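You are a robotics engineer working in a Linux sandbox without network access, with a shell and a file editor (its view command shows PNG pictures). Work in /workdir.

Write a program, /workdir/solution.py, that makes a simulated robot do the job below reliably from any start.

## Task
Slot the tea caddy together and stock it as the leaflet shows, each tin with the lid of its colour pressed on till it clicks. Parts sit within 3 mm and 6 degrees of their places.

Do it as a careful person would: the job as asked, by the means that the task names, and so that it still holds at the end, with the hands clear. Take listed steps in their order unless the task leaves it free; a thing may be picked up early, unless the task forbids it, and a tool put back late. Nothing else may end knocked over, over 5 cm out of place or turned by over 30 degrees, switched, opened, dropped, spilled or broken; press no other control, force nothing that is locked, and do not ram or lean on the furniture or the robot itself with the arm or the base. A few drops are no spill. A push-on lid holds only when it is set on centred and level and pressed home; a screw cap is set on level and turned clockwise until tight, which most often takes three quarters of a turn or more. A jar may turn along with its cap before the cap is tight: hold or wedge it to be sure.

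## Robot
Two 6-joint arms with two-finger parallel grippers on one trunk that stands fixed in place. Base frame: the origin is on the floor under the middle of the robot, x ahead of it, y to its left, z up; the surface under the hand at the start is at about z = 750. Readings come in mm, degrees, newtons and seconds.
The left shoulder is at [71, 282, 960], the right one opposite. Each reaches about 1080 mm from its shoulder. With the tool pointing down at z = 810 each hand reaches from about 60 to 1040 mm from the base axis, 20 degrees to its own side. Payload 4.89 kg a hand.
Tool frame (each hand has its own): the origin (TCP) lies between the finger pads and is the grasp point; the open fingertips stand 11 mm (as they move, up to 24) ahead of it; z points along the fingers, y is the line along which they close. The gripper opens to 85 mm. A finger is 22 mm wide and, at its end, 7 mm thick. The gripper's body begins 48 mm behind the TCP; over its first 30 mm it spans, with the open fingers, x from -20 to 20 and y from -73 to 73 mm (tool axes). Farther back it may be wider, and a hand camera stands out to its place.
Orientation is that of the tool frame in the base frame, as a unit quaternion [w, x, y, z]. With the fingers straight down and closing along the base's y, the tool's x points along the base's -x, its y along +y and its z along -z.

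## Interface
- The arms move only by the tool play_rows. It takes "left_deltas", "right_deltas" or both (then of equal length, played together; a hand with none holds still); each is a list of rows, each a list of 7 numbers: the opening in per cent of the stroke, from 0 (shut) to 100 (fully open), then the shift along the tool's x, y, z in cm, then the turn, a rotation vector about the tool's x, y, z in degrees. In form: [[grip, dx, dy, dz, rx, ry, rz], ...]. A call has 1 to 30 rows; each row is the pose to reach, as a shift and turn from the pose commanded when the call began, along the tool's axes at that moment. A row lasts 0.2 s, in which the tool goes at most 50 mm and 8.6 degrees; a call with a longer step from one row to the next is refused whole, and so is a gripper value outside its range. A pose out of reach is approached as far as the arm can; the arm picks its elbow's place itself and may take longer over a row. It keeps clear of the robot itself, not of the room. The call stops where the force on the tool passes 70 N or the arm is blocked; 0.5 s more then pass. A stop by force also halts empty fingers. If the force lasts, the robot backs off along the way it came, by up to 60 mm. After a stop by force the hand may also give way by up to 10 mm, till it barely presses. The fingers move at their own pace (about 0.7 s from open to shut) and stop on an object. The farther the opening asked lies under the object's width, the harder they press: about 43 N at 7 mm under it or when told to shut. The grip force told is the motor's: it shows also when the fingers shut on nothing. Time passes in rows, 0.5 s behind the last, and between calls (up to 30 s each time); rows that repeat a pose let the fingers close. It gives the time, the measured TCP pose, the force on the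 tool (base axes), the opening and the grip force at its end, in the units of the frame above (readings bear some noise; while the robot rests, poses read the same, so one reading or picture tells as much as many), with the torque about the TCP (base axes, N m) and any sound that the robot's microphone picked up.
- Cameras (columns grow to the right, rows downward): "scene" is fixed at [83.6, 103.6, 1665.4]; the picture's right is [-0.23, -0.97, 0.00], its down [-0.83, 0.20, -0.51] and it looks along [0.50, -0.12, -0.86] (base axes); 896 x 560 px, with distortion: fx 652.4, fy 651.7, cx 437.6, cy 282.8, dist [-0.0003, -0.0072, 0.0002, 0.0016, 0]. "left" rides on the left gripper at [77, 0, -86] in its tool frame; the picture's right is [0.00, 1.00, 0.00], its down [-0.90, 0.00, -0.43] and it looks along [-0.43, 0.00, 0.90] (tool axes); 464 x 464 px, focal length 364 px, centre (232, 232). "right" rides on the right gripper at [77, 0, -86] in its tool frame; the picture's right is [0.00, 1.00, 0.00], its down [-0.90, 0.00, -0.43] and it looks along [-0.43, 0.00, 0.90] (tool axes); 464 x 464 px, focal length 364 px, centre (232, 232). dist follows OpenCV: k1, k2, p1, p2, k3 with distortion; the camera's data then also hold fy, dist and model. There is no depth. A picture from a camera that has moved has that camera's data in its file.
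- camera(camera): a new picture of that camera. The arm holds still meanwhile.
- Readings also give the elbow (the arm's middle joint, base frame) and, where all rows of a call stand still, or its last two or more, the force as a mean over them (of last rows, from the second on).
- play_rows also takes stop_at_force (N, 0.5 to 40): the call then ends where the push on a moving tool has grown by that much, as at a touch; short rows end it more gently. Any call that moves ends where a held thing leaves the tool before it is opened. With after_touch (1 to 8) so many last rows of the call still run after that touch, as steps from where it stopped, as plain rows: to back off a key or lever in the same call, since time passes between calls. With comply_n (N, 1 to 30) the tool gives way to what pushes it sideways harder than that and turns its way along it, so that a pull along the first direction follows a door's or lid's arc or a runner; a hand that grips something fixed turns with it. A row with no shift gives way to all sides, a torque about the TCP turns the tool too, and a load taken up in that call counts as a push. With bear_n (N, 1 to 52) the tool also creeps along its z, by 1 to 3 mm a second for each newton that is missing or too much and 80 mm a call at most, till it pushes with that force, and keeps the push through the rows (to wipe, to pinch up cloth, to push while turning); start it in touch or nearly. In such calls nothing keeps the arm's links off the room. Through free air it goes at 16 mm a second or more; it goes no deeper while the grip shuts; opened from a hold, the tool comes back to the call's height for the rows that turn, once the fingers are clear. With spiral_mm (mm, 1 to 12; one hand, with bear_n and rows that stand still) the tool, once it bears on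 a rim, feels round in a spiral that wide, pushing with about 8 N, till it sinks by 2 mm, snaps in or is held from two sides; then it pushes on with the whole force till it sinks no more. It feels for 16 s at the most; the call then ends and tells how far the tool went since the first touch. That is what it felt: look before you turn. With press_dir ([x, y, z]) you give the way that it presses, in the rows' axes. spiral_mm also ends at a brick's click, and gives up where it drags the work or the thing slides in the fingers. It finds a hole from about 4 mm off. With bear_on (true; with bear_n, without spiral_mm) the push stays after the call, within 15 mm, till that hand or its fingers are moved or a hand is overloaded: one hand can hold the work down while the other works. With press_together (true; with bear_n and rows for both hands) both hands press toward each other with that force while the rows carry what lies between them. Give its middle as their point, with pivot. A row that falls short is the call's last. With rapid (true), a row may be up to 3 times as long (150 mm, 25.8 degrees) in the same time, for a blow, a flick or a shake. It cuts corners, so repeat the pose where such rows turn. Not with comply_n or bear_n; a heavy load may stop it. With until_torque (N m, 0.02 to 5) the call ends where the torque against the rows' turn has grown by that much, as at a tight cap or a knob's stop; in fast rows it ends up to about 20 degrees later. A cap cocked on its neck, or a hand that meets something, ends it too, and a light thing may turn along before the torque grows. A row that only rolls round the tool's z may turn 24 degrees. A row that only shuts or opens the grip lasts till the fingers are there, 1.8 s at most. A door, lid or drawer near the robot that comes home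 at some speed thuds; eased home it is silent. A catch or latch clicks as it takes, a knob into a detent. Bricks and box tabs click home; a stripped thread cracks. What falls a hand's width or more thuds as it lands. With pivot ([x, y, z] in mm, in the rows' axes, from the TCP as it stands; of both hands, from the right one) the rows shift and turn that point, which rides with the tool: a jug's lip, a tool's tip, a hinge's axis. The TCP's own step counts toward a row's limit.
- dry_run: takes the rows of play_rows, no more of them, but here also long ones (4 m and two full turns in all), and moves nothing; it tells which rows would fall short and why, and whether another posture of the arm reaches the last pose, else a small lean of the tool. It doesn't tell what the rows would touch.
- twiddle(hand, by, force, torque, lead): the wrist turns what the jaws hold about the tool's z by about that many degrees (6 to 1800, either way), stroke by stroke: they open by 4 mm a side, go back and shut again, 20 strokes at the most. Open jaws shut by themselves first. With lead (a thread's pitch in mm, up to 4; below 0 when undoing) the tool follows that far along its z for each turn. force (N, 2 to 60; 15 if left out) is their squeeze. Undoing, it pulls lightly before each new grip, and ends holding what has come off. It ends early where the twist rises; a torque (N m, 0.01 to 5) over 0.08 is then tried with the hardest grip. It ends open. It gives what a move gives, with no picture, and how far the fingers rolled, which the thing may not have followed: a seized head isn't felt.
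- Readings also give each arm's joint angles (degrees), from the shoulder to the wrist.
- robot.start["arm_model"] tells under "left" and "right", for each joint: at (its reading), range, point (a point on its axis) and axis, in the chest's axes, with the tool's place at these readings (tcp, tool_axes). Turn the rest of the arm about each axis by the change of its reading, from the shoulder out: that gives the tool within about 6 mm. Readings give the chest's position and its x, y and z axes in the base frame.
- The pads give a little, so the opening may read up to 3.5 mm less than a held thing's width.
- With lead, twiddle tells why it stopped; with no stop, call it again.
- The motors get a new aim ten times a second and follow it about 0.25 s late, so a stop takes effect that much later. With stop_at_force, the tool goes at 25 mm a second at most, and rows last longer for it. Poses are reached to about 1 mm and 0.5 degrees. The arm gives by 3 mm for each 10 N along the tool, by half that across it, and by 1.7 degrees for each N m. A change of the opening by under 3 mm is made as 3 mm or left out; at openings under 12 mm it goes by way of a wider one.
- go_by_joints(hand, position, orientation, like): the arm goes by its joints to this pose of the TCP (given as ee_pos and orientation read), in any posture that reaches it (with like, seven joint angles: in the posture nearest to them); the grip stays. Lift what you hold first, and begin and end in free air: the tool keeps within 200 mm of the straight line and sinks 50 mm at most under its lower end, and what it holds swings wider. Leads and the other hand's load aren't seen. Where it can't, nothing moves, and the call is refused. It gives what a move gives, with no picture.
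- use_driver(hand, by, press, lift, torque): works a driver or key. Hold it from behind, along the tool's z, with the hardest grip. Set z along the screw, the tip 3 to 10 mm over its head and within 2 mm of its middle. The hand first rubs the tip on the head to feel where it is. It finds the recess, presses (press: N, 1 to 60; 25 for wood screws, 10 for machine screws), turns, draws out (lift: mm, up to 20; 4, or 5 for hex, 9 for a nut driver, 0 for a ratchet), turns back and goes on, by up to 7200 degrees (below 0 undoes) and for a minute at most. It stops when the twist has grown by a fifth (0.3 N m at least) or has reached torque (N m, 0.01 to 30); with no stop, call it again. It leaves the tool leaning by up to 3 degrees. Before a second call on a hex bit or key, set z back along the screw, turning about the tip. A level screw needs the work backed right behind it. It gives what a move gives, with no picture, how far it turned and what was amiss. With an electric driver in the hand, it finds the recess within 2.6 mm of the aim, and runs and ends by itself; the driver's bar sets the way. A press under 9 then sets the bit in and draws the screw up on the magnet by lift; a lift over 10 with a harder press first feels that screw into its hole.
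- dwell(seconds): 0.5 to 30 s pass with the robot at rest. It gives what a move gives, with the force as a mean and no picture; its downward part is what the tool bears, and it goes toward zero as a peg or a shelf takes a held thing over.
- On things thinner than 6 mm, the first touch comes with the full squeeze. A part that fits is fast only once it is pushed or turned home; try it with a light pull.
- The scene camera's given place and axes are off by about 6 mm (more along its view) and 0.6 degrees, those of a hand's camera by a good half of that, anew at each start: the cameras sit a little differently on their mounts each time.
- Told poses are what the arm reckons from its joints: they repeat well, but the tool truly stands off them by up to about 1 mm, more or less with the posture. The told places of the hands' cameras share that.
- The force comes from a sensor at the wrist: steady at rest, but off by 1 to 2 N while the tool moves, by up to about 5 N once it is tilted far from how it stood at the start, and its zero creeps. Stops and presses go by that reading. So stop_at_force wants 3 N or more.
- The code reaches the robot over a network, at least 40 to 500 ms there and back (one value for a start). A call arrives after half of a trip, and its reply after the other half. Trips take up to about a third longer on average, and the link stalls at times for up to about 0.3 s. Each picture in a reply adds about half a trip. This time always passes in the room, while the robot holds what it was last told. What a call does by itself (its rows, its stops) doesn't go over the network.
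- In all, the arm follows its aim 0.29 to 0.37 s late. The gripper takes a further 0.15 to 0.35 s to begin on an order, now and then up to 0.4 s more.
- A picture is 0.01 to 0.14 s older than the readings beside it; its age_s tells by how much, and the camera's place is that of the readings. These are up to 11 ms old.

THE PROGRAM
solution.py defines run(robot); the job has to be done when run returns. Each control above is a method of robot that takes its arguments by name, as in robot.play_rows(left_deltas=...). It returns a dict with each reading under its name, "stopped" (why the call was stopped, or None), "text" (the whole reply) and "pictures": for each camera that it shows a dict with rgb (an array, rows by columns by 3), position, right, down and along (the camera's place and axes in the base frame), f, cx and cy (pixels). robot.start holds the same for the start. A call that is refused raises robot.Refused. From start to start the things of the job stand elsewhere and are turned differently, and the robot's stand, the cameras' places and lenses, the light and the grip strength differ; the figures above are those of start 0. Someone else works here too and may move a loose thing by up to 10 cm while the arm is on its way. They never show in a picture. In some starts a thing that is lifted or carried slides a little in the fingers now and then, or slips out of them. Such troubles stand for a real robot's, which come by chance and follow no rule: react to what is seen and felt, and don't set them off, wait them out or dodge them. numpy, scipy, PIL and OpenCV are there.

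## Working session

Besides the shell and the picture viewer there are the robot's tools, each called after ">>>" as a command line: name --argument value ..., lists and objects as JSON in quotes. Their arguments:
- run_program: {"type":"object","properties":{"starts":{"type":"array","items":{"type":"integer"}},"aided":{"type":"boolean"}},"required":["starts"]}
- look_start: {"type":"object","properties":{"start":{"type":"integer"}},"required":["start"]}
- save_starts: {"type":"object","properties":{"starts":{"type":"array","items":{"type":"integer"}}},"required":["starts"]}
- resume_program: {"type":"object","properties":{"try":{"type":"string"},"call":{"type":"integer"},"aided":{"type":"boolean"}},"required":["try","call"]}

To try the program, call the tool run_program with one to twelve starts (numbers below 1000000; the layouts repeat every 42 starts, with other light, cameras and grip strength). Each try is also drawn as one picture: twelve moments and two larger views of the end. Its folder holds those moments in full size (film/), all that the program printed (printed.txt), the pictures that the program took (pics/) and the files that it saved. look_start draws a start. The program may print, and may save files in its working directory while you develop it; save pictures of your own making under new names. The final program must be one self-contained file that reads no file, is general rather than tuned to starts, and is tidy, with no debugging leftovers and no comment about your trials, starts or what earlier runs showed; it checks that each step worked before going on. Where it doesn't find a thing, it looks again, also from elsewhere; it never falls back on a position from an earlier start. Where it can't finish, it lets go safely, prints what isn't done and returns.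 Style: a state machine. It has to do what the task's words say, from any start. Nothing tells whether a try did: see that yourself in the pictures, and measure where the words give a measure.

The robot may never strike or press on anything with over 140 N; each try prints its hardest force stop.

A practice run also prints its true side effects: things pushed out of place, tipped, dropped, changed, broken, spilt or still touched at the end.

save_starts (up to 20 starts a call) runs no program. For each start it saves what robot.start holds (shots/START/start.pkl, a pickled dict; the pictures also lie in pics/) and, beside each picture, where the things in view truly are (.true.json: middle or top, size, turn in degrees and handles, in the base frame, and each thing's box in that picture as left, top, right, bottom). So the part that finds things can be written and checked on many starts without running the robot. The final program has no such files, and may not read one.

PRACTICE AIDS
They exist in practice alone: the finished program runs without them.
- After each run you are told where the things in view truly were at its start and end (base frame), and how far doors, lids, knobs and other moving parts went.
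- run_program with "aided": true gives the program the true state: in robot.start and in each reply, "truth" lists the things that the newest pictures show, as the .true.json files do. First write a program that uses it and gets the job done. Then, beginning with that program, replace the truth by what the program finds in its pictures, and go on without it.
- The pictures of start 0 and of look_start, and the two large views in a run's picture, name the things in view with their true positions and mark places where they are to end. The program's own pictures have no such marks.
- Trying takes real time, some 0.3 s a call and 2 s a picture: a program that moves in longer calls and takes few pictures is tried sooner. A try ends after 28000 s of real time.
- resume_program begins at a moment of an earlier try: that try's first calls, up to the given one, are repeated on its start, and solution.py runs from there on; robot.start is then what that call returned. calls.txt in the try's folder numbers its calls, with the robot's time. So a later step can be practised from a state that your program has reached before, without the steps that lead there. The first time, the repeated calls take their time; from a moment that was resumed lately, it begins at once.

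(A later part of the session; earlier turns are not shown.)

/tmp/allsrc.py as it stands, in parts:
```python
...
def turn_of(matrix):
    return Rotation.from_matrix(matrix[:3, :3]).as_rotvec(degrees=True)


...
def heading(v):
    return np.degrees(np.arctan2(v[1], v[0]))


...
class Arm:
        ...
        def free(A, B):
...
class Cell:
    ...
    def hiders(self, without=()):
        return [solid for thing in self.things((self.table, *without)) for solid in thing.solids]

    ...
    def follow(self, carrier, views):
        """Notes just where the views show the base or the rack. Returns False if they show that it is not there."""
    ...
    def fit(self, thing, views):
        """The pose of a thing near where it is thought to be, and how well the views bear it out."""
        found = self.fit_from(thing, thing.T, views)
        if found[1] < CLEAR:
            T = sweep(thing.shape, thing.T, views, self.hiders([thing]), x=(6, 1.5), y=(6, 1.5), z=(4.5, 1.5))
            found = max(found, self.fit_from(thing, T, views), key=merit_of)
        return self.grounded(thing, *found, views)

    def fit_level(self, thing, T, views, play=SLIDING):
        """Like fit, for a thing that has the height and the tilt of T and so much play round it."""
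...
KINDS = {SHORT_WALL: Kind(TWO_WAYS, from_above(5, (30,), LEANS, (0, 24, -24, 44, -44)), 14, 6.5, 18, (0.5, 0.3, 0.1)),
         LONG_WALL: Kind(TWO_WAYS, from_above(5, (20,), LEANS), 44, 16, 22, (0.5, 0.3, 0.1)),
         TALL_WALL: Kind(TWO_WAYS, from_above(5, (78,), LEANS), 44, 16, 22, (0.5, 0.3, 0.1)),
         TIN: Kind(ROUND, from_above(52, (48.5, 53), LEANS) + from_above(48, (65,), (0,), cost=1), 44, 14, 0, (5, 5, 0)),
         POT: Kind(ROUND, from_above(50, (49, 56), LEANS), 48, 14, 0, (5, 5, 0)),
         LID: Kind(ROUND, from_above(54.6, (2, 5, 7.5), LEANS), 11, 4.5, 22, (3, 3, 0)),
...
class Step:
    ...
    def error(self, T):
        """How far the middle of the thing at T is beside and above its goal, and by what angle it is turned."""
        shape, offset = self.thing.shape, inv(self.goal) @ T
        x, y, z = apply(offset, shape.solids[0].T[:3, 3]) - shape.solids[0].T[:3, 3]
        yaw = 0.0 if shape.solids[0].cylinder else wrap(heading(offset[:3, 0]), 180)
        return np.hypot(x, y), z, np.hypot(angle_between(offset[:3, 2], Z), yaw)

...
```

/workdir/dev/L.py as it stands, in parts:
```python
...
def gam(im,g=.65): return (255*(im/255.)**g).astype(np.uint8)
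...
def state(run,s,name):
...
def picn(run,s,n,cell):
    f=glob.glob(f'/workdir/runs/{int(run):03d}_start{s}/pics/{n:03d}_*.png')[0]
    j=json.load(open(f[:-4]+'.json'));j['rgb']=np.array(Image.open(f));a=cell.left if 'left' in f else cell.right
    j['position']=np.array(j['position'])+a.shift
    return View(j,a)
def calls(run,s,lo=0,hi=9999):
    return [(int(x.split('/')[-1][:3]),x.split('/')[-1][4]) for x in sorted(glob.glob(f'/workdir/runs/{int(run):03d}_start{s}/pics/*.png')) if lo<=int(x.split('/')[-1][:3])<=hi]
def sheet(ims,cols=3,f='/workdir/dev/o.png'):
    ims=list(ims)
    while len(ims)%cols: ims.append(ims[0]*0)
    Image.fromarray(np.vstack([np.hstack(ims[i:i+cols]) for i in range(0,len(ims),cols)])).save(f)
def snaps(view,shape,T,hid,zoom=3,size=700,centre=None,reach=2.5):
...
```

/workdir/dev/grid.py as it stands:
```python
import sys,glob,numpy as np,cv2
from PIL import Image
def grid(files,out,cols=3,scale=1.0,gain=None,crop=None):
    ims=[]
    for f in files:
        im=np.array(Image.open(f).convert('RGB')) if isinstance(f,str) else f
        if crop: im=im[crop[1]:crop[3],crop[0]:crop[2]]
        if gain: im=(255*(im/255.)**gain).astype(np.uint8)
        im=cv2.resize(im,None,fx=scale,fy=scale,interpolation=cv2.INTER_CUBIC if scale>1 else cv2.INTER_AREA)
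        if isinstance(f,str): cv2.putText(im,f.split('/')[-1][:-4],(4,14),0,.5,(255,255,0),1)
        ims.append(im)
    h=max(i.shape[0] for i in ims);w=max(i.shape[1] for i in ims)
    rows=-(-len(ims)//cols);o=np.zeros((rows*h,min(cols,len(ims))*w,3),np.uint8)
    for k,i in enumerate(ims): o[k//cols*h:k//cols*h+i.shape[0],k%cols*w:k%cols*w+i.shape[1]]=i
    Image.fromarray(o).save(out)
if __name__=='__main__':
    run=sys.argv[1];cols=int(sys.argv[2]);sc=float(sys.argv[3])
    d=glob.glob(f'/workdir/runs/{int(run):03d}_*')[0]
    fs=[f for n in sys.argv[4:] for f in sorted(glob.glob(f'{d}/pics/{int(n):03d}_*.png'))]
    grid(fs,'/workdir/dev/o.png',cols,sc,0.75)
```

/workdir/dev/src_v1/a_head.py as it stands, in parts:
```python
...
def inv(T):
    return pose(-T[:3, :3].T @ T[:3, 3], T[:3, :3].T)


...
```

>>> run_program --starts '[361,370,371,372,373,374,337,338,368,375,376,377]'

```text
start 361: the program ran to its end; ended at 1174 s after 492 calls; force stops 0; side effects: none; picture: runs/055_start361/film.png
truly, at the start (base frame, mm): caddy base middle [491.0, -47.0, 760.0], turned -43.0 degrees; short wall middle [643.0, 120.0, 785.0], turned 45.0 degrees; short wall middle [668.0, 96.0, 785.0], turned 45.0 degrees; short wall middle [692.0, 72.0, 785.0], turned 45.0 degrees; short wall middle [716.0, 48.0, 785.0], turned 45.0 degrees; long wall middle [619.0, 144.0, 780.0], turned 45.0 degrees; long wall middle [595.0, 168.0, 780.0], turned 45.0 degrees; tall wall middle [571.0, 192.0, 810.0], turned 45.0 degrees; green tea tin middle [725.0, -209.0, 793.0], turned -45.0 degrees; red tea tin middle [832.0, 44.0, 787.0], turned -26.0 degrees; yellow tea tin middle [589.0, -332.0, 791.0], turned -91.0 degrees; white pot middle [871.0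, -57.0, 794.0], turned 28.0 degrees; white name clip middle [709.0, -281.0, 766.0], turned -74.0 degrees; brown pot middle [951.0, -183.0, 794.0], turned -6.0 degrees; brown name clip middle [459.0, -216.0, 760.0], turned 46.0 degrees; blue pot middle [842.0, -196.0, 800.0], turned 29.0 degrees
truly, at the end (base frame, mm): caddy base middle [490.0, -47.0, 760.0], turned -43.0 degrees; short wall middle [566.0, -116.0, 787.0], turned 47.0 degrees; short wall middle [516.0, -70.0, 787.0], turned 47.0 degrees; short wall middle [465.0, -24.0, 787.0], turned 47.0 degrees; short wall middle [415.0, 22.0, 787.0], turned 47.0 degrees; long wall middle [444.0, -97.0, 792.0], turned -43.0 degrees; long wall middle [490.0, -47.0, 792.0], turned -43.0 degrees; tall wall middle [537.0, 3.0, 822.0], turned -42.0 degrees; green tea tin middle [464.0, 23.0, 807.0], turned 63.0 degrees; red tea tin middle [514.0, -23.0, 807.0], turned -9.0 degrees; yellow tea tin middle [564.0, -69.0, 807.0], turned -74.0 degrees; white pot middle [417.0, -26.0, 814.0], turned 90.0 degrees; white name clip middle [395.0, -52.0, 807.0], turned -42.0 degrees; brown pot middle [467.0, -74.0, 814.0], turned 118.0 degrees; brown name clip middle [444.0, -97.0, 807.0], turned 138.0 degrees; blue pot middle [517.0, -119.0, 814.0], turned 17.0 degrees
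The caddy is put together and stocked.

start 370: the program ran to its end; ended at 1316 s after 577 calls; force stops 0; side effects: none; picture: runs/055_start370/film.png
truly, at the start (base frame, mm): caddy base middle [537.0, 35.0, 760.0], turned -44.0 degrees; short wall middle [709.0, 184.0, 785.0], turned 46.0 degrees; short wall middle [733.0, 161.0, 785.0], turned 46.0 degrees; short wall middle [758.0, 137.0, 785.0], turned 46.0 degrees; short wall middle [782.0, 114.0, 785.0], turned 46.0 degrees; long wall middle [684.0, 208.0, 780.0], turned 46.0 degrees; long wall middle [660.0, 232.0, 780.0], turned 46.0 degrees; tall wall middle [635.0, 255.0, 810.0], turned 46.0 degrees; green tea tin middle [795.0, -138.0, 793.0], turned -45.0 degrees; red tea tin middle [829.0, -67.0, 793.0], turned -166.0 degrees; yellow tea tin middle [1028.0, -43.0, 787.0], turned 90.0 degrees; white pot middle [994.0, -157.0, 794.0], turned 102.0 degrees; white name clip middle [942.0, -219.0, 760.0], turned -80.0 degrees; brown pot middle [731.0, -40.0, 800.0], turned -125.0 degrees; brown name clip middle [767.0, -386.0, 760.0], turned 169.0 degrees; blue pot middle [938.0, 62.0, 794.0], turned -71.0 degrees
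truly, at the end (base frame, mm): caddy base middle [537.0, 34.0, 760.0], turned -43.0 degrees; short wall middle [611.0, -35.0, 787.0], turned 47.0 degrees; short wall middle [562.0, 11.0, 787.0], turned 47.0 degrees; short wall middle [512.0, 58.0, 787.0], turned 47.0 degrees; short wall middle [463.0, 105.0, 787.0], turned 47.0 degrees; long wall middle [490.0, -15.0, 792.0], turned 137.0 degrees; long wall middle [537.0, 34.0, 792.0], turned -43.0 degrees; tall wall middle [583.0, 84.0, 822.0], turned -43.0 degrees; green tea tin middle [512.0, 107.0, 807.0], turned 1.0 degrees; red tea tin middle [561.0, 59.0, 807.0], turned -104.0 degrees; yellow tea tin middle [610.0, 13.0, 807.0], turned 155.0 degrees; white pot middle [465.0, 56.0, 814.0], turned 89.0 degrees; white name clip middle [441.0, 31.0, 807.0], turned -43.0 degrees; brown pot middle [514.0, 8.0, 814.0], turned -41.0 degrees; brown name clip middle [491.0, -15.0, 807.0], turned 137.0 degrees; blue pot middle [563.0, -37.0, 814.0], turned 66.0 degrees
The caddy is put together and stocked.

start 371: the program ran to its end; ended at 829 s after 347 calls; force stops 0; side effects: none; picture: runs/055_start371/film.png
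truly, at the start (base frame, mm): caddy base middle [560.0, -44.0, 760.0], turned -46.0 degrees; short wall middle [714.0, 120.0, 785.0], turned 45.0 degrees; short wall middle [738.0, 96.0, 785.0], turned 45.0 degrees; short wall middle [762.0, 72.0, 785.0], turned 45.0 degrees; short wall middle [786.0, 48.0, 785.0], turned 45.0 degrees; long wall middle [690.0, 144.0, 780.0], turned 45.0 degrees; long wall middle [666.0, 168.0, 780.0], turned 45.0 degrees; tall wall middle [642.0, 192.0, 810.0], turned 45.0 degrees; green tea tin middle [795.0, -209.0, 793.0], turned -45.0 degrees; red tea tin middle [865.0, -293.0, 793.0], turned 64.0 degrees; yellow tea tin middle [649.0, -294.0, 793.0], turned -36.0 degrees; white pot middle [899.0, 19.0, 794.0], turned -179.0 degrees; white name clip middle [829.0, -380.0, 755.0], turned 29.0 degrees; brown pot middle [857.0, -62.0, 797.0], turned -112.0 degrees; brown name clip middle [510.0, -177.0, 760.0], turned 161.0 degrees; blue pot middle [965.0, -272.0, 794.0], turned -19.0 degrees
truly, at the end (base frame, mm): caddy base middle [558.0, -43.0, 760.0], turned -46.0 degrees; short wall middle [714.0, 120.0, 785.0], turned 45.0 degrees; short wall middle [738.0, 96.0, 785.0], turned 45.0 degrees; short wall middle [762.0, 72.0, 785.0], turned 45.0 degrees; short wall middle [488.0, 32.0, 787.0], turned 44.0 degrees; long wall middle [690.0, 144.0, 780.0], turned 45.0 degrees; long wall middle [666.0, 168.0, 780.0], turned 45.0 degrees; tall wall middle [642.0, 192.0, 810.0], turned 45.0 degrees; green tea tin middle [795.0, -209.0, 793.0], turned -45.0 degrees; red tea tin middle [865.0, -293.0, 793.0], turned 64.0 degrees; yellow tea tin middle [649.0, -294.0, 793.0], turned -36.0 degrees; white pot middle [899.0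, 19.0, 794.0], turned -179.0 degrees; white name clip middle [829.0, -380.0, 755.0], turned 29.0 degrees; brown pot middle [857.0, -62.0, 797.0], turned -112.0 degrees; brown name clip middle [510.0, -177.0, 760.0], turned 161.0 degrees; blue pot middle [965.0, -272.0, 794.0], turned -19.0 degrees
Not done: short wall, short wall, short wall, short wall, long wall, long wall, tall wall, white name clip, brown name clip, blue name clip, green tin, red tin, yellow tin, green lid, red lid, yellow lid, white pot, brown pot, blue pot (the short wall does not sit in its place).

start 372: the program ran to its end; ended at 1181 s after 542 calls; force stops 0; side effects: none; picture: runs/055_start372/film.png
truly, at the start (base frame, mm): caddy base middle [524.0, 209.0, 760.0], turned -44.0 degrees; short wall middle [686.0, 375.0, 785.0], turned 48.0 degrees; short wall middle [711.0, 352.0, 785.0], turned 48.0 degrees; short wall middle [737.0, 330.0, 785.0], turned 48.0 degrees; short wall middle [762.0, 307.0, 785.0], turned 48.0 degrees; long wall middle [661.0, 398.0, 780.0], turned 48.0 degrees; long wall middle [635.0, 420.0, 780.0], turned 48.0 degrees; tall wall middle [610.0, 443.0, 810.0], turned 48.0 degrees; green tea tin middle [760.0, 39.0, 793.0], turned -45.0 degrees; red tea tin middle [735.0, 177.0, 793.0], turned 133.0 degrees; yellow tea tin middle [917.0, 208.0, 787.0], turned 1.0 degrees; white pot middle [880.0, 39.0, 800.0], turned -45.0 degrees; white name clip middle [905.0, -57.0, 760.0], turned 104.0 degrees; brown pot middle [841.0, 118.0, 800.0], turned -170.0 degrees; brown name clip middle [755.0, -172.0, 755.0], turned -142.0 degrees; blue pot middle [996.0, 106.0, 794.0], turned -25.0 degrees
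truly, at the end (base frame, mm): caddy base middle [524.0, 208.0, 760.0], turned -44.0 degrees; short wall middle [597.0, 137.0, 787.0], turned 46.0 degrees; short wall middle [548.0, 184.0, 787.0], turned 46.0 degrees; short wall middle [499.0, 232.0, 787.0], turned 46.0 degrees; short wall middle [451.0, 279.0, 787.0], turned 46.0 degrees; long wall middle [476.0, 159.0, 792.0], turned 136.0 degrees; long wall middle [524.0, 208.0, 792.0], turned 136.0 degrees; tall wall middle [572.0, 257.0, 822.0], turned 136.0 degrees; green tea tin middle [500.0, 279.0, 807.0], turned -51.0 degrees; red tea tin middle [549.0, 232.0, 807.0], turned 133.0 degrees; yellow tea tin middle [597.0, 185.0, 807.0], turned -65.0 degrees; white pot middle [452.0, 231.0, 814.0], turned -65.0 degrees; white name clip middle [428.0, 206.0, 807.0], turned 135.0 degrees; brown pot middle [500.0, 183.0, 814.0], turned -139.0 degrees; brown name clip middle [476.0, 159.0, 807.0], turned 136.0 degrees; blue pot middle [549.0, 136.0, 814.0], turned 81.0 degrees
The caddy is put together and stocked.

start 373: the program ran to its end; ended at 1021 s after 507 calls; force stops 0; side effects: none; picture: runs/055_start373/film.png
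truly, at the start (base frame, mm): caddy base middle [583.0, 142.0, 760.0], turned -47.0 degrees; short wall middle [750.0, 297.0, 785.0], turned 45.0 degrees; short wall middle [774.0, 273.0, 785.0], turned 45.0 degrees; short wall middle [798.0, 249.0, 785.0], turned 45.0 degrees; short wall middle [822.0, 225.0, 785.0], turned 45.0 degrees; long wall middle [725.0, 321.0, 780.0], turned 45.0 degrees; long wall middle [701.0, 345.0, 780.0], turned 45.0 degrees; tall wall middle [677.0, 369.0, 810.0], turned 45.0 degrees; green tea tin middle [831.0, -32.0, 793.0], turned -45.0 degrees; red tea tin middle [925.0, -165.0, 787.0], turned 45.0 degrees; yellow tea tin middle [763.0, -95.0, 793.0], turned 5.0 degrees; white pot middle [862.0, -129.0, 800.0], turned 150.0 degrees; white name clip middle [641.0, -16.0, 760.0], turned -120.0 degrees; brown pot middle [948.0, 232.0, 794.0], turned -33.0 degrees; brown name clip middle [557.0, -4.0, 760.0], turned 146.0 degrees; blue pot middle [786.0, 70.0, 800.0], turned 29.0 degrees
truly, at the end (base frame, mm): caddy base middle [584.0, 142.0, 760.0], turned -47.0 degrees; short wall middle [654.0, 67.0, 787.0], turned 43.0 degrees; short wall middle [608.0, 117.0, 787.0], turned 43.0 degrees; short wall middle [561.0, 167.0, 787.0], turned 43.0 degrees; short wall middle [515.0, 216.0, 787.0], turned 43.0 degrees; long wall middle [535.0, 95.0, 792.0], turned 133.0 degrees; long wall middle [584.0, 142.0, 792.0], turned 133.0 degrees; tall wall middle [634.0, 188.0, 822.0], turned 133.0 degrees; green tea tin middle [562.0, 215.0, 807.0], turned -47.0 degrees; red tea tin middle [610.0, 164.0, 807.0], turned 163.0 degrees; yellow tea tin middle [656.0, 114.0, 807.0], turned -11.0 degrees; white pot middle [513.0, 167.0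, 814.0], turned 133.0 degrees; white name clip middle [488.0, 144.0, 807.0], turned -46.0 degrees; brown pot middle [560.0, 119.0, 814.0], turned 10.0 degrees; brown name clip middle [535.0, 95.0, 807.0], turned 133.0 degrees; blue pot middle [606.0, 69.0, 814.0], turned 43.0 degrees
The caddy is put together and stocked.

start 374: the program ran to its end; ended at 1175 s after 506 calls; force stops 0; side effects: none; picture: runs/055_start374/film.png
truly, at the start (base frame, mm): caddy base middle [579.0, 132.0, 760.0], turned -41.0 degrees; short wall middle [745.0, 292.0, 785.0], turned 46.0 degrees; short wall middle [769.0, 268.0, 785.0], turned 46.0 degrees; short wall middle [794.0, 245.0, 785.0], turned 46.0 degrees; short wall middle [818.0, 221.0, 785.0], turned 46.0 degrees; long wall middle [721.0, 316.0, 780.0], turned 46.0 degrees; long wall middle [697.0, 340.0, 780.0], turned 46.0 degrees; tall wall middle [672.0, 363.0, 810.0], turned 46.0 degrees; green tea tin middle [831.0, -32.0, 793.0], turned -45.0 degrees; red tea tin middle [942.0, -25.0, 793.0], turned 61.0 degrees; yellow tea tin middle [938.0, 190.0, 787.0], turned -166.0 degrees; white pot middle [1058.0, 99.0, 794.0], turned 155.0 degrees; white name clip middle [637.0, -112.0, 760.0], turned 65.0 degrees; brown pot middle [807.0, -131.0, 800.0], turned 127.0 degrees; brown name clip middle [691.0, 27.0, 755.0], turned -135.0 degrees; blue pot middle [769.0, 65.0, 800.0], turned 149.0 degrees
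truly, at the end (base frame, mm): caddy base middle [579.0, 132.0, 760.0], turned -41.0 degrees; short wall middle [656.0, 64.0, 787.0], turned 49.0 degrees; short wall middle [605.0, 109.0, 787.0], turned 49.0 degrees; short wall middle [554.0, 154.0, 787.0], turned 49.0 degrees; short wall middle [503.0, 199.0, 787.0], turned 49.0 degrees; long wall middle [535.0, 80.0, 792.0], turned -41.0 degrees; long wall middle [579.0, 132.0, 792.0], turned -41.0 degrees; tall wall middle [623.0, 183.0, 822.0], turned -41.0 degrees; green tea tin middle [551.0, 202.0, 807.0], turned -41.0 degrees; red tea tin middle [603.0, 159.0, 807.0], turned 170.0 degrees; yellow tea tin middle [654.0, 112.0, 807.0], turned -133.0 degrees; white pot middle [506.0, 152.0, 814.0], turned -171.0 degrees; white name clip middle [484.0, 125.0, 807.0], turned 139.0 degrees; brown pot middle [557.0, 106.0, 814.0], turned 116.0 degrees; brown name clip middle [534.0, 81.0, 807.0], turned 139.0 degrees; blue pot middle [609.0, 61.0, 814.0], turned 153.0 degrees
The caddy is put together and stocked.

start 337: the program ran to its end; ended at 878 s after 439 calls; force stops 0; side effects: none; picture: runs/055_start337/film.png
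truly, at the start (base frame, mm): caddy base middle [518.0, 65.0, 760.0], turned -44.0 degrees; short wall middle [677.0, 228.0, 785.0], turned 48.0 degrees; short wall middle [702.0, 205.0, 785.0], turned 48.0 degrees; short wall middle [728.0, 183.0, 785.0], turned 48.0 degrees; short wall middle [753.0, 160.0, 785.0], turned 48.0 degrees; long wall middle [652.0, 251.0, 780.0], turned 48.0 degrees; long wall middle [627.0, 274.0, 780.0], turned 48.0 degrees; tall wall middle [601.0, 296.0, 810.0], turned 48.0 degrees; green tea tin middle [760.0, -103.0, 793.0], turned -45.0 degrees; red tea tin middle [678.0, -25.0, 793.0], turned 115.0 degrees; yellow tea tin middle [843.0, -38.0, 793.0], turned -132.0 degrees; white pot middle [869.0, 69.0, 794.0], turned -163.0 degrees; white name clip middle [796.0, 3.0, 766.0], turned 22.0 degrees; brown pot middle [983.0, 18.0, 794.0], turned 120.0 degrees; brown name clip middle [771.0, -270.0, 766.0], turned 114.0 degrees; blue pot middle [915.0, -197.0, 794.0], turned 19.0 degrees
truly, at the end (base frame, mm): caddy base middle [518.0, 64.0, 760.0], turned -44.0 degrees; short wall middle [591.0, -8.0, 787.0], turned 46.0 degrees; short wall middle [542.0, 39.0, 787.0], turned 46.0 degrees; short wall middle [493.0, 87.0, 787.0], turned 46.0 degrees; short wall middle [444.0, 134.0, 787.0], turned 46.0 degrees; long wall middle [470.0, 14.0, 792.0], turned 136.0 degrees; long wall middle [517.0, 63.0, 792.0], turned 136.0 degrees; tall wall middle [564.0, 112.0, 822.0], turned 136.0 degrees; green tea tin middle [492.0, 135.0, 807.0], turned -44.0 degrees; red tea tin middle [541.0, 87.0, 807.0], turned 101.0 degrees; yellow tea tin middle [590.0, 39.0, 807.0], turned -86.0 degrees; white pot middle [444.0, 86.0, 814.0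], turned -161.0 degrees; white name clip middle [421.0, 62.0, 807.0], turned -44.0 degrees; brown pot middle [493.0, 37.0, 814.0], turned -167.0 degrees; brown name clip middle [470.0, 14.0, 807.0], turned 136.0 degrees; blue pot middle [542.0, -9.0, 814.0], turned 139.0 degrees
The caddy is put together and stocked.

start 338: the program ran to its end; ended at 829 s after 416 calls; force stops 0; side effects: none; picture: runs/055_start338/film.png
truly, at the start (base frame, mm): caddy base middle [448.0, 216.0, 760.0], turned -45.0 degrees; short wall middle [608.0, 368.0, 785.0], turned 45.0 degrees; short wall middle [632.0, 344.0, 785.0], turned 45.0 degrees; short wall middle [656.0, 320.0, 785.0], turned 45.0 degrees; short wall middle [680.0, 296.0, 785.0], turned 45.0 degrees; long wall middle [584.0, 392.0, 780.0], turned 45.0 degrees; long wall middle [560.0, 416.0, 780.0], turned 45.0 degrees; tall wall middle [536.0, 440.0, 810.0], turned 45.0 degrees; green tea tin middle [689.0, 39.0, 793.0], turned -45.0 degrees; red tea tin middle [797.0, 25.0, 793.0], turned 161.0 degrees; yellow tea tin middle [900.0, 226.0, 787.0], turned 110.0 degrees; white pot middle [707.0, -191.0, 794.0], turned 109.0 degrees; white name clip middle [556.0, -35.0, 766.0], turned 158.0 degrees; brown pot middle [721.0, 128.0, 800.0], turned 120.0 degrees; brown name clip middle [572.0, -116.0, 760.0], turned 140.0 degrees; blue pot middle [694.0, -64.0, 800.0], turned 48.0 degrees
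truly, at the end (base frame, mm): caddy base middle [448.0, 215.0, 760.0], turned -45.0 degrees; short wall middle [520.0, 143.0, 787.0], turned 45.0 degrees; short wall middle [472.0, 191.0, 787.0], turned 45.0 degrees; short wall middle [424.0, 240.0, 787.0], turned 45.0 degrees; short wall middle [376.0, 288.0, 787.0], turned 45.0 degrees; long wall middle [400.0, 167.0, 792.0], turned 135.0 degrees; long wall middle [448.0, 215.0, 792.0], turned 135.0 degrees; tall wall middle [496.0, 264.0, 822.0], turned 135.0 degrees; green tea tin middle [424.0, 288.0, 807.0], turned -45.0 degrees; red tea tin middle [471.0, 240.0, 807.0], turned 166.0 degrees; yellow tea tin middle [520.0, 192.0, 807.0], turned 110.0 degrees; white pot middle [376.0, 240.0, 814.0], turned 154.0 degrees; white name clip middle [351.0, 216.0, 807.0], turned 135.0 degrees; brown pot middle [424.0, 192.0, 814.0], turned 90.0 degrees; brown name clip middle [400.0, 167.0, 807.0], turned 135.0 degrees; blue pot middle [472.0, 143.0, 814.0], turned 48.0 degrees
The caddy is put together and stocked.

start 368: the program ran to its end; ended at 999 s after 480 calls; force stops 0; side effects: none; picture: runs/055_start368/film.png
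truly, at the start (base frame, mm): caddy base middle [505.0, 205.0, 760.0], turned -46.0 degrees; short wall middle [679.0, 368.0, 785.0], turned 45.0 degrees; short wall middle [703.0, 344.0, 785.0], turned 45.0 degrees; short wall middle [727.0, 320.0, 785.0], turned 45.0 degrees; short wall middle [751.0, 296.0, 785.0], turned 45.0 degrees; long wall middle [655.0, 392.0, 780.0], turned 45.0 degrees; long wall middle [631.0, 416.0, 780.0], turned 45.0 degrees; tall wall middle [607.0, 440.0, 810.0], turned 45.0 degrees; green tea tin middle [760.0, 39.0, 793.0], turned -45.0 degrees; red tea tin middle [938.0, 51.0, 791.0], turned 23.0 degrees; yellow tea tin middle [873.0, 249.0, 787.0], turned -13.0 degrees; white pot middle [813.0, -143.0, 794.0], turned -21.0 degrees; white name clip middle [534.0, -9.0, 760.0], turned 77.0 degrees; brown pot middle [820.0, 99.0, 800.0], turned -45.0 degrees; brown name clip middle [682.0, -151.0, 760.0], turned 13.0 degrees; blue pot middle [717.0, 147.0, 800.0], turned 69.0 degrees
truly, at the end (base frame, mm): caddy base middle [505.0, 205.0, 760.0], turned -46.0 degrees; short wall middle [576.0, 131.0, 787.0], turned 44.0 degrees; short wall middle [529.0, 180.0, 787.0], turned 44.0 degrees; short wall middle [482.0, 229.0, 787.0], turned 44.0 degrees; short wall middle [435.0, 278.0, 787.0], turned 44.0 degrees; long wall middle [457.0, 157.0, 792.0], turned 134.0 degrees; long wall middle [506.0, 204.0, 792.0], turned 134.0 degrees; tall wall middle [555.0, 252.0, 822.0], turned 134.0 degrees; green tea tin middle [483.0, 278.0, 807.0], turned -47.0 degrees; red tea tin middle [530.0, 228.0, 807.0], turned 98.0 degrees; yellow tea tin middle [578.0, 180.0, 807.0], turned -44.0 degrees; white pot middle [434.0, 231.0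, 814.0], turned 56.0 degrees; white name clip middle [410.0, 206.0, 807.0], turned 134.0 degrees; brown pot middle [481.0, 181.0, 814.0], turned -76.0 degrees; brown name clip middle [457.0, 157.0, 807.0], turned -46.0 degrees; blue pot middle [528.0, 132.0, 814.0], turned 68.0 degrees
The caddy is put together and stocked.

start 375: the program ran to its end; ended at 1122 s after 484 calls; force stops 0; side effects: none; picture: runs/055_start375/film.png
truly, at the start (base frame, mm): caddy base middle [556.0, 106.0, 760.0], turned -42.0 degrees; short wall middle [723.0, 269.0, 785.0], turned 49.0 degrees; short wall middle [748.0, 247.0, 785.0], turned 49.0 degrees; short wall middle [774.0, 225.0, 785.0], turned 49.0 degrees; short wall middle [800.0, 202.0, 785.0], turned 49.0 degrees; long wall middle [697.0, 292.0, 780.0], turned 49.0 degrees; long wall middle [671.0, 314.0, 780.0], turned 49.0 degrees; tall wall middle [646.0, 336.0, 810.0], turned 49.0 degrees; green tea tin middle [795.0, -67.0, 793.0], turned -45.0 degrees; red tea tin middle [955.0, -34.0, 791.0], turned 139.0 degrees; yellow tea tin middle [844.0, -129.0, 793.0], turned -45.0 degrees; white pot middle [660.0, -41.0, 800.0], turned -29.0 degrees; white name clip middle [730.0, -108.0, 766.0], turned 154.0 degrees; brown pot middle [896.0, 21.0, 798.0], turned 106.0 degrees; brown name clip middle [898.0, -205.0, 760.0], turned -74.0 degrees; blue pot middle [939.0, -163.0, 794.0], turned 113.0 degrees
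truly, at the end (base frame, mm): caddy base middle [556.0, 106.0, 760.0], turned -42.0 degrees; short wall middle [632.0, 38.0, 787.0], turned 47.0 degrees; short wall middle [582.0, 84.0, 787.0], turned 47.0 degrees; short wall middle [531.0, 130.0, 787.0], turned 47.0 degrees; short wall middle [481.0, 175.0, 787.0], turned 47.0 degrees; long wall middle [510.0, 56.0, 792.0], turned 138.0 degrees; long wall middle [556.0, 107.0, 792.0], turned 138.0 degrees; tall wall middle [602.0, 157.0, 822.0], turned 138.0 degrees; green tea tin middle [530.0, 177.0, 807.0], turned -43.0 degrees; red tea tin middle [581.0, 131.0, 807.0], turned -98.0 degrees; yellow tea tin middle [630.0, 85.0, 807.0], turned -88.0 degrees; white pot middle [483.0, 127.0, 814.0], turned -56.0 degrees; white name clip middle [460.0, 102.0, 807.0], turned 138.0 degrees; brown pot middle [533.0, 81.0, 814.0], turned 168.0 degrees; brown name clip middle [510.0, 57.0, 807.0], turned -43.0 degrees; blue pot middle [583.0, 36.0, 814.0], turned 131.0 degrees
The caddy is put together and stocked.

start 376: the program ran to its end; ended at 1299 s after 497 calls; force stops 0; side effects: none; picture: runs/055_start376/film.png
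truly, at the start (base frame, mm): caddy base middle [509.0, 57.0, 760.0], turned -45.0 degrees; short wall middle [679.0, 226.0, 785.0], turned 45.0 degrees; short wall middle [703.0, 202.0, 785.0], turned 45.0 degrees; short wall middle [727.0, 178.0, 785.0], turned 45.0 degrees; short wall middle [751.0, 154.0, 785.0], turned 45.0 degrees; long wall middle [655.0, 250.0, 780.0], turned 45.0 degrees; long wall middle [631.0, 274.0, 780.0], turned 45.0 degrees; tall wall middle [607.0, 298.0, 810.0], turned 45.0 degrees; green tea tin middle [760.0, -103.0, 793.0], turned -45.0 degrees; red tea tin middle [698.0, -158.0, 793.0], turned 122.0 degrees; yellow tea tin middle [965.0, 72.0, 787.0], turned 6.0 degrees; white pot middle [610.0, -229.0, 797.0], turned -145.0 degrees; white name clip middle [580.0, -84.0, 755.0], turned -135.0 degrees; brown pot middle [995.0, -70.0, 794.0], turned 27.0 degrees; brown name clip middle [693.0, -61.0, 766.0], turned -9.0 degrees; blue pot middle [760.0, 18.0, 800.0], turned -45.0 degrees
truly, at the end (base frame, mm): caddy base middle [509.0, 56.0, 760.0], turned -45.0 degrees; short wall middle [581.0, -16.0, 787.0], turned 45.0 degrees; short wall middle [533.0, 32.0, 787.0], turned 45.0 degrees; short wall middle [485.0, 80.0, 787.0], turned 45.0 degrees; short wall middle [436.0, 128.0, 787.0], turned 45.0 degrees; long wall middle [460.0, 8.0, 792.0], turned 135.0 degrees; long wall middle [508.0, 56.0, 792.0], turned 135.0 degrees; tall wall middle [556.0, 105.0, 822.0], turned 135.0 degrees; green tea tin middle [485.0, 128.0, 807.0], turned -45.0 degrees; red tea tin middle [533.0, 79.0, 807.0], turned 123.0 degrees; yellow tea tin middle [582.0, 32.0, 807.0], turned 81.0 degrees; white pot middle [436.0, 80.0, 814.0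], turned -145.0 degrees; white name clip middle [413.0, 55.0, 807.0], turned 136.0 degrees; brown pot middle [485.0, 31.0, 814.0], turned 102.0 degrees; brown name clip middle [461.0, 6.0, 807.0], turned -45.0 degrees; blue pot middle [533.0, -16.0, 814.0], turned -90.0 degrees
The caddy is put together and stocked.

start 377: the program ran to its end; ended at 1079 s after 473 calls; force stops 0; side effects: none; picture: runs/055_start377/film.png
truly, at the start (base frame, mm): caddy base middle [568.0, 71.0, 760.0], turned -45.0 degrees; short wall middle [744.0, 226.0, 785.0], turned 46.0 degrees; short wall middle [768.0, 202.0, 785.0], turned 46.0 degrees; short wall middle [792.0, 178.0, 785.0], turned 46.0 degrees; short wall middle [817.0, 155.0, 785.0], turned 46.0 degrees; long wall middle [719.0, 249.0, 780.0], turned 46.0 degrees; long wall middle [695.0, 273.0, 780.0], turned 46.0 degrees; tall wall middle [670.0, 297.0, 810.0], turned 46.0 degrees; green tea tin middle [814.0, -101.0, 793.0], turned -45.0 degrees; red tea tin middle [776.0, -30.0, 793.0], turned -80.0 degrees; yellow tea tin middle [808.0, -214.0, 793.0], turned -25.0 degrees; white pot middle [1037.0, -66.0, 794.0], turned -166.0 degrees; white name clip middle [953.0, -205.0, 760.0], turned 122.0 degrees; brown pot middle [907.0, -56.0, 800.0], turned -96.0 degrees; brown name clip middle [803.0, -354.0, 760.0], turned -27.0 degrees; blue pot middle [987.0, 58.0, 794.0], turned -10.0 degrees
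truly, at the end (base frame, mm): caddy base middle [567.0, 70.0, 760.0], turned -45.0 degrees; short wall middle [640.0, -1.0, 787.0], turned 45.0 degrees; short wall middle [592.0, 47.0, 787.0], turned 45.0 degrees; short wall middle [543.0, 94.0, 787.0], turned 45.0 degrees; short wall middle [495.0, 142.0, 787.0], turned 45.0 degrees; long wall middle [520.0, 22.0, 792.0], turned 135.0 degrees; long wall middle [568.0, 70.0, 792.0], turned 135.0 degrees; tall wall middle [615.0, 119.0, 822.0], turned 135.0 degrees; green tea tin middle [544.0, 142.0, 807.0], turned -14.0 degrees; red tea tin middle [593.0, 95.0, 807.0], turned -62.0 degrees; yellow tea tin middle [641.0, 46.0, 807.0], turned -119.0 degrees; white pot middle [495.0, 94.0, 814.0], turned -165.0 degrees; white name clip middle [471.0, 71.0, 807.0], turned 135.0 degrees; brown pot middle [544.0, 45.0, 814.0], turned 10.0 degrees; brown name clip middle [521.0, 21.0, 807.0], turned -45.0 degrees; blue pot middle [592.0, -2.0, 814.0], turned 96.0 degrees
The caddy is put together and stocked.
```

```bash
cd /workdir/dev; awk '{printf "%s %s %s; ", $1,$2,substr($4,1,4)}' ../runs/055_start371/calls.txt | cut -c1-4200; cat > s2.py <<'E'
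from L import *
fs=sorted((x for x in glob.glob('/workdir/runs/055_start371/pics/*.png') if not x.split('/')[-1].startswith('000')),key=lambda x:int(x.split('/')[-1].split('_')[0]))
cams=[l.split() for l in open('/workdir/runs/055_start371/calls.txt') if 'camera' in l]
print(len(fs),len(cams))
ims=[]
for f,c in list(zip(fs,cams))[1:49]:
        im=cv2.resize(gam(np.array(Image.open(f).convert('RGB'))),(232,232),interpolation=cv2.INTER_AREA)
        cv2.putText(im,f"c{c[0]} p{f.split('/')[-1][:5]} {c[1]}",(3,12),0,.42,(255,255,0));ims.append(im)
sheet(ims,8)
E
python s2.py
```

```text
1 0.2 came; 2 3.5 play; 3 3.9 came; 4 6.2 play; 5 6.5 came; 6 10.3 play; 7 12.7 play; 8 13.0 came; 9 15.3 play; 10 15.6 came; 11 21.2 play; 12 21.5 came; 13 25.4 play; 14 25.7 came; 15 29.7 play; 16 30.0 came; 17 33.6 play; 18 33.9 came; 19 36.6 play; 20 36.9 came; 21 44.1 play; 22 49.2 play; 23 49.5 came; 24 56.8 play; 25 61.7 play; 26 62.0 came; 27 63.8 play; 28 64.1 came; 29 71.3 play; 30 77.2 play; 31 77.5 came; 32 80.2 play; 33 80.5 came; 34 83.1 play; 35 83.4 came; 36 87.0 play; 37 87.3 came; 38 103.3 play; 39 103.6 came; 40 111.2 play; 41 112.8 play; 42 113.1 came; 43 123.5 play; 44 124.8 play; 45 126.1 play; 46 130.6 play; 47 130.9 came; 48 133.4 play; 49 133.7 came; 50 136.5 play; 51 136.8 came; 52 141.6 play; 53 141.9 came; 54 145.8 play; 55 146.1 came; 56 150.3 play; 57 150.6 came; 58 154.5 play; 59 154.8 came; 60 161.6 play; 61 162.9 play; 62 168.0 play; 63 169.3 play; 64 170.6 play; 65 170.9 came; 66 175.4 play; 67 175.7 came; 68 180.6 play; 69 182.3 play; 70 184.4 play; 71 187.1 play; 72 187.4 came; 73 189.4 play; 74 192.1 play; 75 193.6 play; 76 195.5 play; 77 197.3 play; 78 199.6 play; 79 201.7 play; 80 203.8 play; 81 207.9 play; 82 208.2 came; 83 215.5 play; 84 217.0 play;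 85 217.3 came; 86 223.4 play; 87 224.9 play; 88 225.2 came; 89 231.5 play; 90 233.0 play; 91 233.3 came; 92 239.3 play; 93 243.2 play; 94 243.6 came; 95 248.4 play; 96 250.1 play; 97 252.2 play; 98 253.5 play; 99 253.8 came; 100 256.2 play; 101 258.9 play; 102 260.4 play; 103 262.4 play; 104 264.2 play; 105 266.5 play; 106 268.0 play; 107 270.1 play; 108 274.5 play; 109 274.8 came; 110 281.0 play; 111 282.5 play; 112 282.8 came; 113 288.8 play; 114 290.3 play; 115 290.6 came; 116 294.4 play; 117 294.7 came; 118 299.4 play; 119 301.1 play; 120 303.2 play; 121 304.6 play; 122 304.9 came; 123 306.8 play; 124 309.6 play; 125 311.0 play; 126 313.0 play; 127 314.9 play; 128 317.2 play; 129 318.7 play; 130 320.8 play; 131 325.0 play; 132 325.3 came; 133 331.6 play; 134 333.1 play; 135 333.4 came; 136 340.6 play; 137 342.1 play; 138 342.4 came; 139 348.8 play; 140 350.3 play; 141 350.6 came; 142 356.6 play; 143 360.5 play; 144 360.9 came; 145 365.7 play; 146 367.6 play; 147 369.8 play; 148 371.1 play; 149 371.4 came; 150 373.7 play; 151 376.5 play; 152 378.0 play; 153 379.9 play; 154 381.6 play; 155 384.1 play; 156 385.6 play; 157 387.7 play; 158 392.2 play; 159 392.5 came; 160 398.9 play; 161 400.4 play; 162 400.7 came; 163 407.4 play; 164 408.9 play; 165 409.2 came; 166 415.8 play; 167 417.3 play; 168 417.6 came; 169 423.6 play; 170 427.6 play; 171 427.9 came; 172 432.8 play; 173 434.3 play; 174 436.2 play; 175 437.7 play; 176 442.1 play; 177 442.4 came; 178 446.3 play; 179 446.6 came; 180 451.4 play; 181 452.9 play; 182 455.0 play; 183 456.3 play; 184 456.6 came; 185 458.6 play; 186 461.3 play; 187 462.8 play; 188 464.8 play; 189 466.3 play; 190 468.6 play; 191 470.7 play; 192 472.8 play; 193 476.8 play; 194 477.1 came; 195 483.3 play; 196 484.8 play; 197 485.1 came; 198 491.2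 play; 199 492.7 play; 200 493.0 came; 201 499.6 play; 202 501.1 play; 203 501.4 came; 204 507.3 play; 205 511.2 play; 206 511.5 came; 207 516.3 play; 208 518.1 play; 209 520.2 play; 210 521.5 play; 211 521.8 came; 212 523.9 play; 213 526.6 play; 214 528.2 play; 215 530.1 play; 216 532.0 play; 217 534.3 play; 218 535.6 play; 219 537.7 play; 220 541.8 play; 221 542.1 came; 222 548.3 play; 223 549.8 play; 224 550.1 came; 225 556.3 play; 226 557.8 play; 227 558.1 came; 228 562.0 play; 229 562.3 came; 230 567.0 play; 231 568.8 play; 232 570.9 play; 233 572.2 play; 234 572.5 came; 235 574.4 play; 236 577.1 play; 237 578.6 play; 238 580.6 play; 239 582.5 play; 240 584.8 play; 241 586.3 play; 242 588.4 play; 243 592.3 play; 244 592.6 came; 245 598.7 play; 246 600.2 play; 247 600.5 came; 248 606.6 play; 249 608.1 play; 250 608.5 came; 251 614.8 play; 252 616.3 play; 253 616.6 came; 254 622.5 play; 255 626.4 play; 256 626.7 came; 257 631.5 play; 258 633.2 play; 259 635.3 play; 260 636.6 play; 261 637.0 came; 262 639.1 play; 263 641.8 play; 264 643.3 play; 265 645.2 play; 266 647.0 play; 267 649.2 play; 268 650.7 play; 269 652.8 play; 270 656.9 play; 271 657.2 came; 272 663.5 play
89 89
```

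>>> save_starts --starts '[371]'

```text
shots/371: start.pkl, pics/000_scene.true.json, pics/000_right.true.json, pics/000_left.true.json
```

View /workdir/dev/o.png

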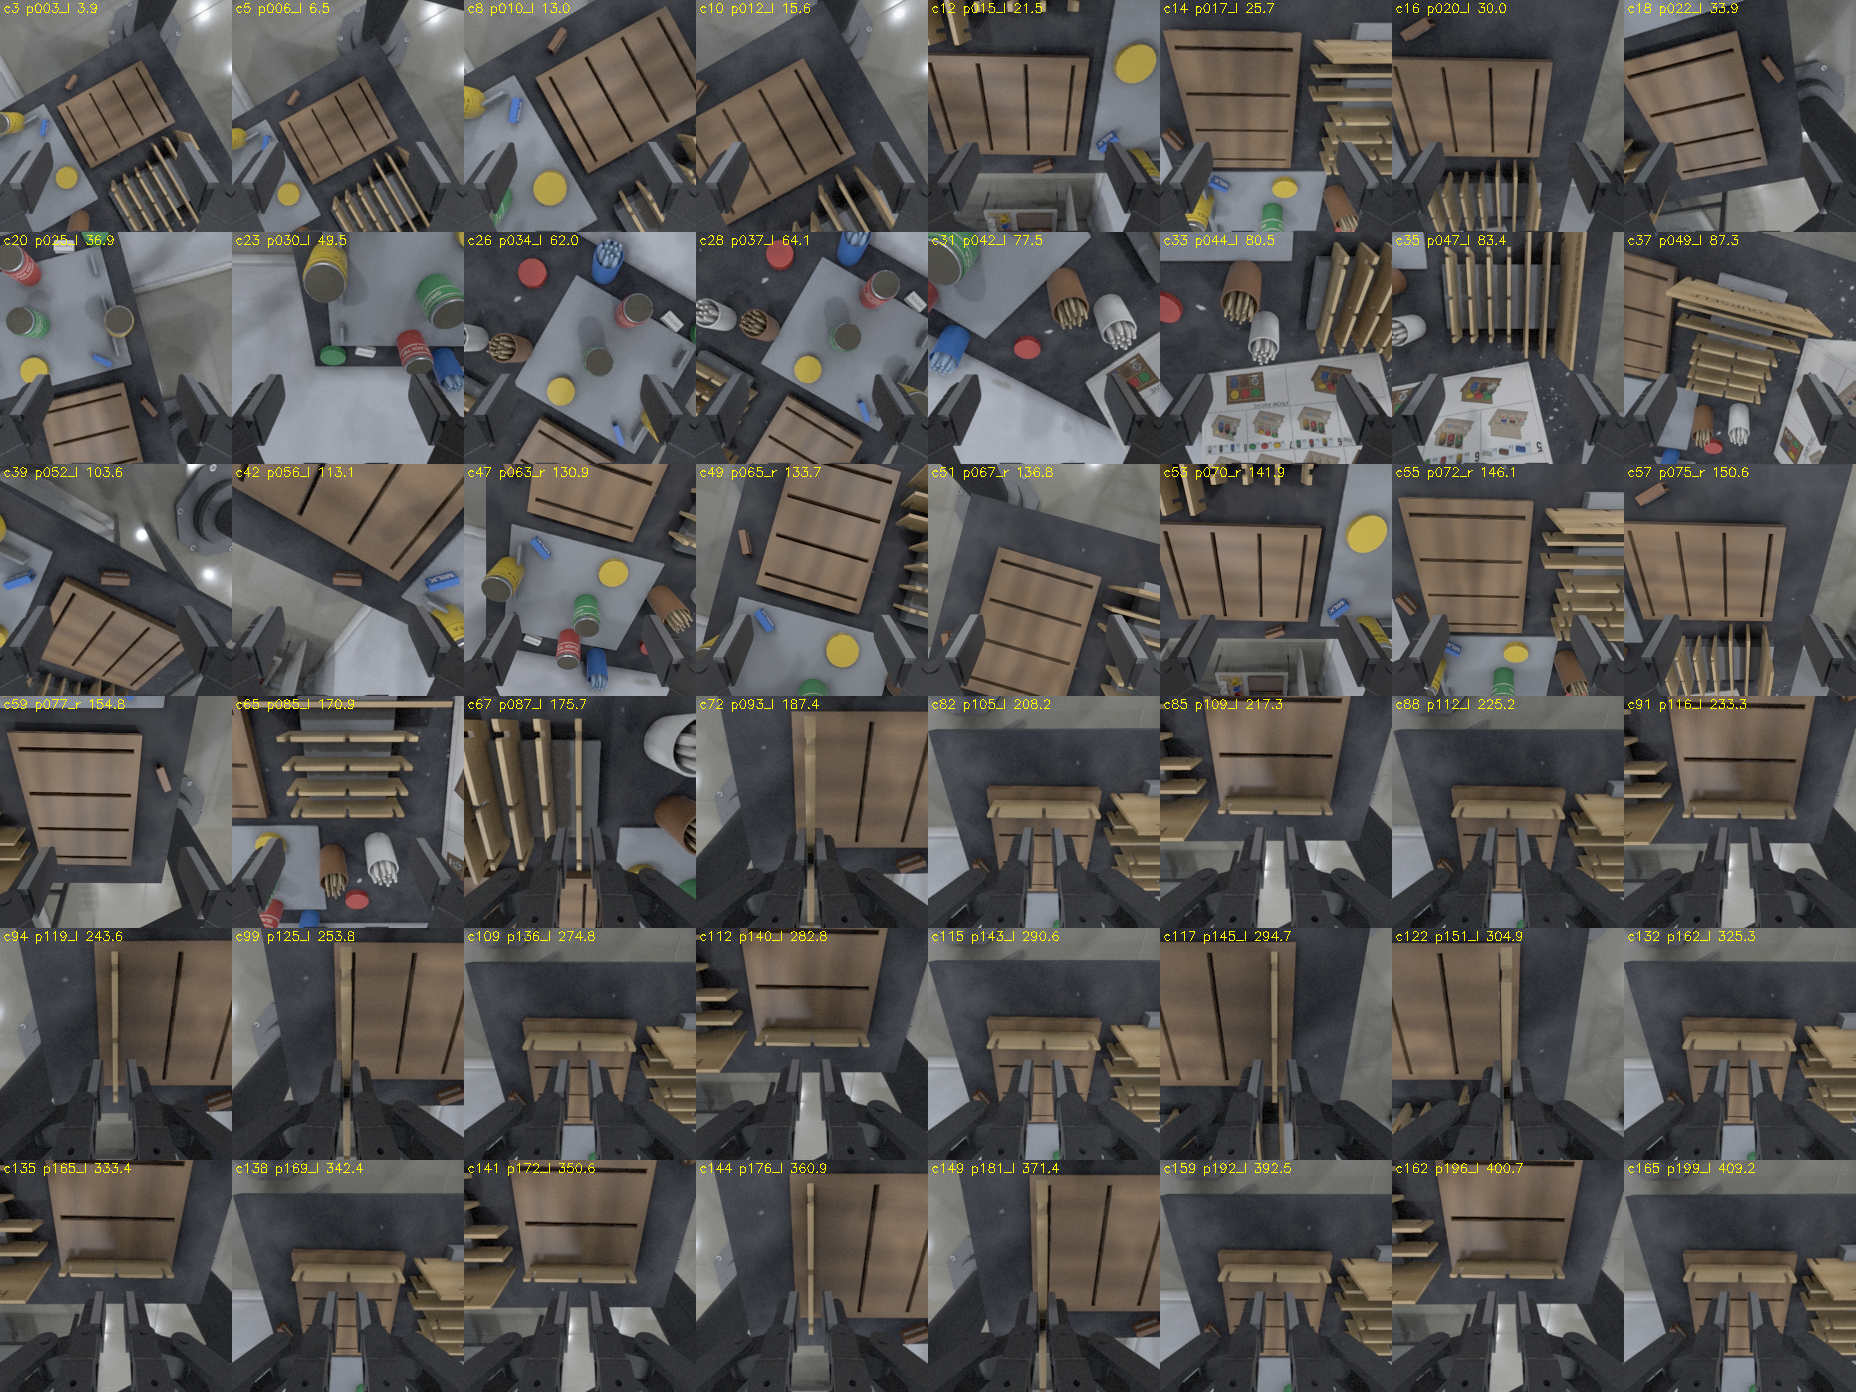

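```bash
cd /workdir/dev; python replay.py 55 371; cat > b1.py <<'E'
from L import *
j=state(0,0,'/workdir/dev/lay_371.pkl');c=j.cell
print('base',c.base.T[:3,3],heading(c.base.T[:3,0]),'mounts',c.left.mount,c.right.mount,c.right.shift,'rack',c.rack.T[:3,3])
st=j.steps[0];t=st.thing;ims=[]
for ns in ((105,109),(136,140),(162,165),(192,196)):
    t.T=st.goal;t.seen=False;views=[]
    for n in ns:
        v=picn(55,371,n,c);v.held=[];views.append(v)
        f=c.follow(c.base,views)
        home=c.fit_level(t,st.aim,views,KINDS[t.shape].play);free=c.fit(t,views)
        e=lambda T:np.r_[(inv(st.goal)@T)[:3,3],turn_of(inv(st.goal)@T)]
        print(n,f,c.base.T[:3,3],'home',e(home[0]),round(home[1],2),'free',e(free[0]),round(free[1],2),np.round(st.error(free[0]),1))
        if ns[0]==105:
            ims+=[snaps(v,t.shape,home[0],c.hiders([t]),3,900),snaps(v,t.shape,free[0],c.hiders([t]),3,900)]
sheet([i[250:650] for i in ims],2)
E
python b1.py; grep -n "SEEN\b.*=" ../src/[a-g]*.py | head -3
```

```text
calibrate survey map_fixtures list_steps find_stock calibrate_right next_step base [562.06 -44.61 749.38] -46.16149582891029 mounts [-0.31  2.4  -3.1  -0.02  0.26  0.05] [-1.06 -4.96 -4.88 -0.44 -0.12 -0.12] [ 1.11 -0.13  0.61] rack [715.8 119.6 749.3]
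105 True [562.06 -44.61 749.38] home [-0.98  0.21  0.   -0.   -0.    0.02] 0.8 free [-1.    0.28  0.42 -0.25 -0.13  0.17] 0.82 [1.1 0.4 0.3]
109 True [562.06 -44.61 749.38] home [-0.78  0.4   0.02 -0.01 -0.01  0.  ] 0.76 free [-0.82  0.56  0.36  0.11 -0.06  0.03] 0.78 [1.  0.4 0.1]
136 True [562.06 -44.61 749.38] home [-1.4   0.41 -0.   -0.01 -0.01  0.03] 0.85 free [-1.48  0.45  0.54 -0.45 -0.14  0.25] 0.86 [1.7 0.5 0.5]
140 True [562.06 -44.61 749.38] home [-1.37  0.65  0.02 -0.02 -0.01  0.05] 0.82 free [-1.46  0.68  0.3  -0.06 -0.    0.13] 0.82 [1.6 0.3 0.1]
162 False [562.06 -44.61 749.38] home [ 0.38  0.74 -0.01 -0.02  0.    0.01] 0.77 free [ 0.39  0.88  0.46 -0.38  0.01  0.02] 0.79 [1.1 0.5 0.4]
165 True [562.06 -44.61 749.38] home [ 0.55  0.86  0.01 -0.02  0.   -0.02] 0.8 free [ 0.55  1.02  0.05  0.06  0.03 -0.05] 0.81 [1.1 0.1 0.1]
192 True [562.06 -44.61 749.38] home [-1.19  0.98 -0.01 -0.02 -0.    0.03] 0.73 free [-1.25  1.17  0.53 -0.56 -0.14  0.32] 0.79 [1.9 0.5 0.7]
196 True [562.06 -44.61 749.38] home [-0.98  1.39  0.02 -0.03 -0.    0.02] 0.72 free [-1.07  1.5   0.43 -0.16 -0.02  0.08] 0.76 [1.9 0.4 0.2]
../src/g_stock.py:4:CLEAR, SURE, SEEN = 0.82, 0.68, 0.45
```

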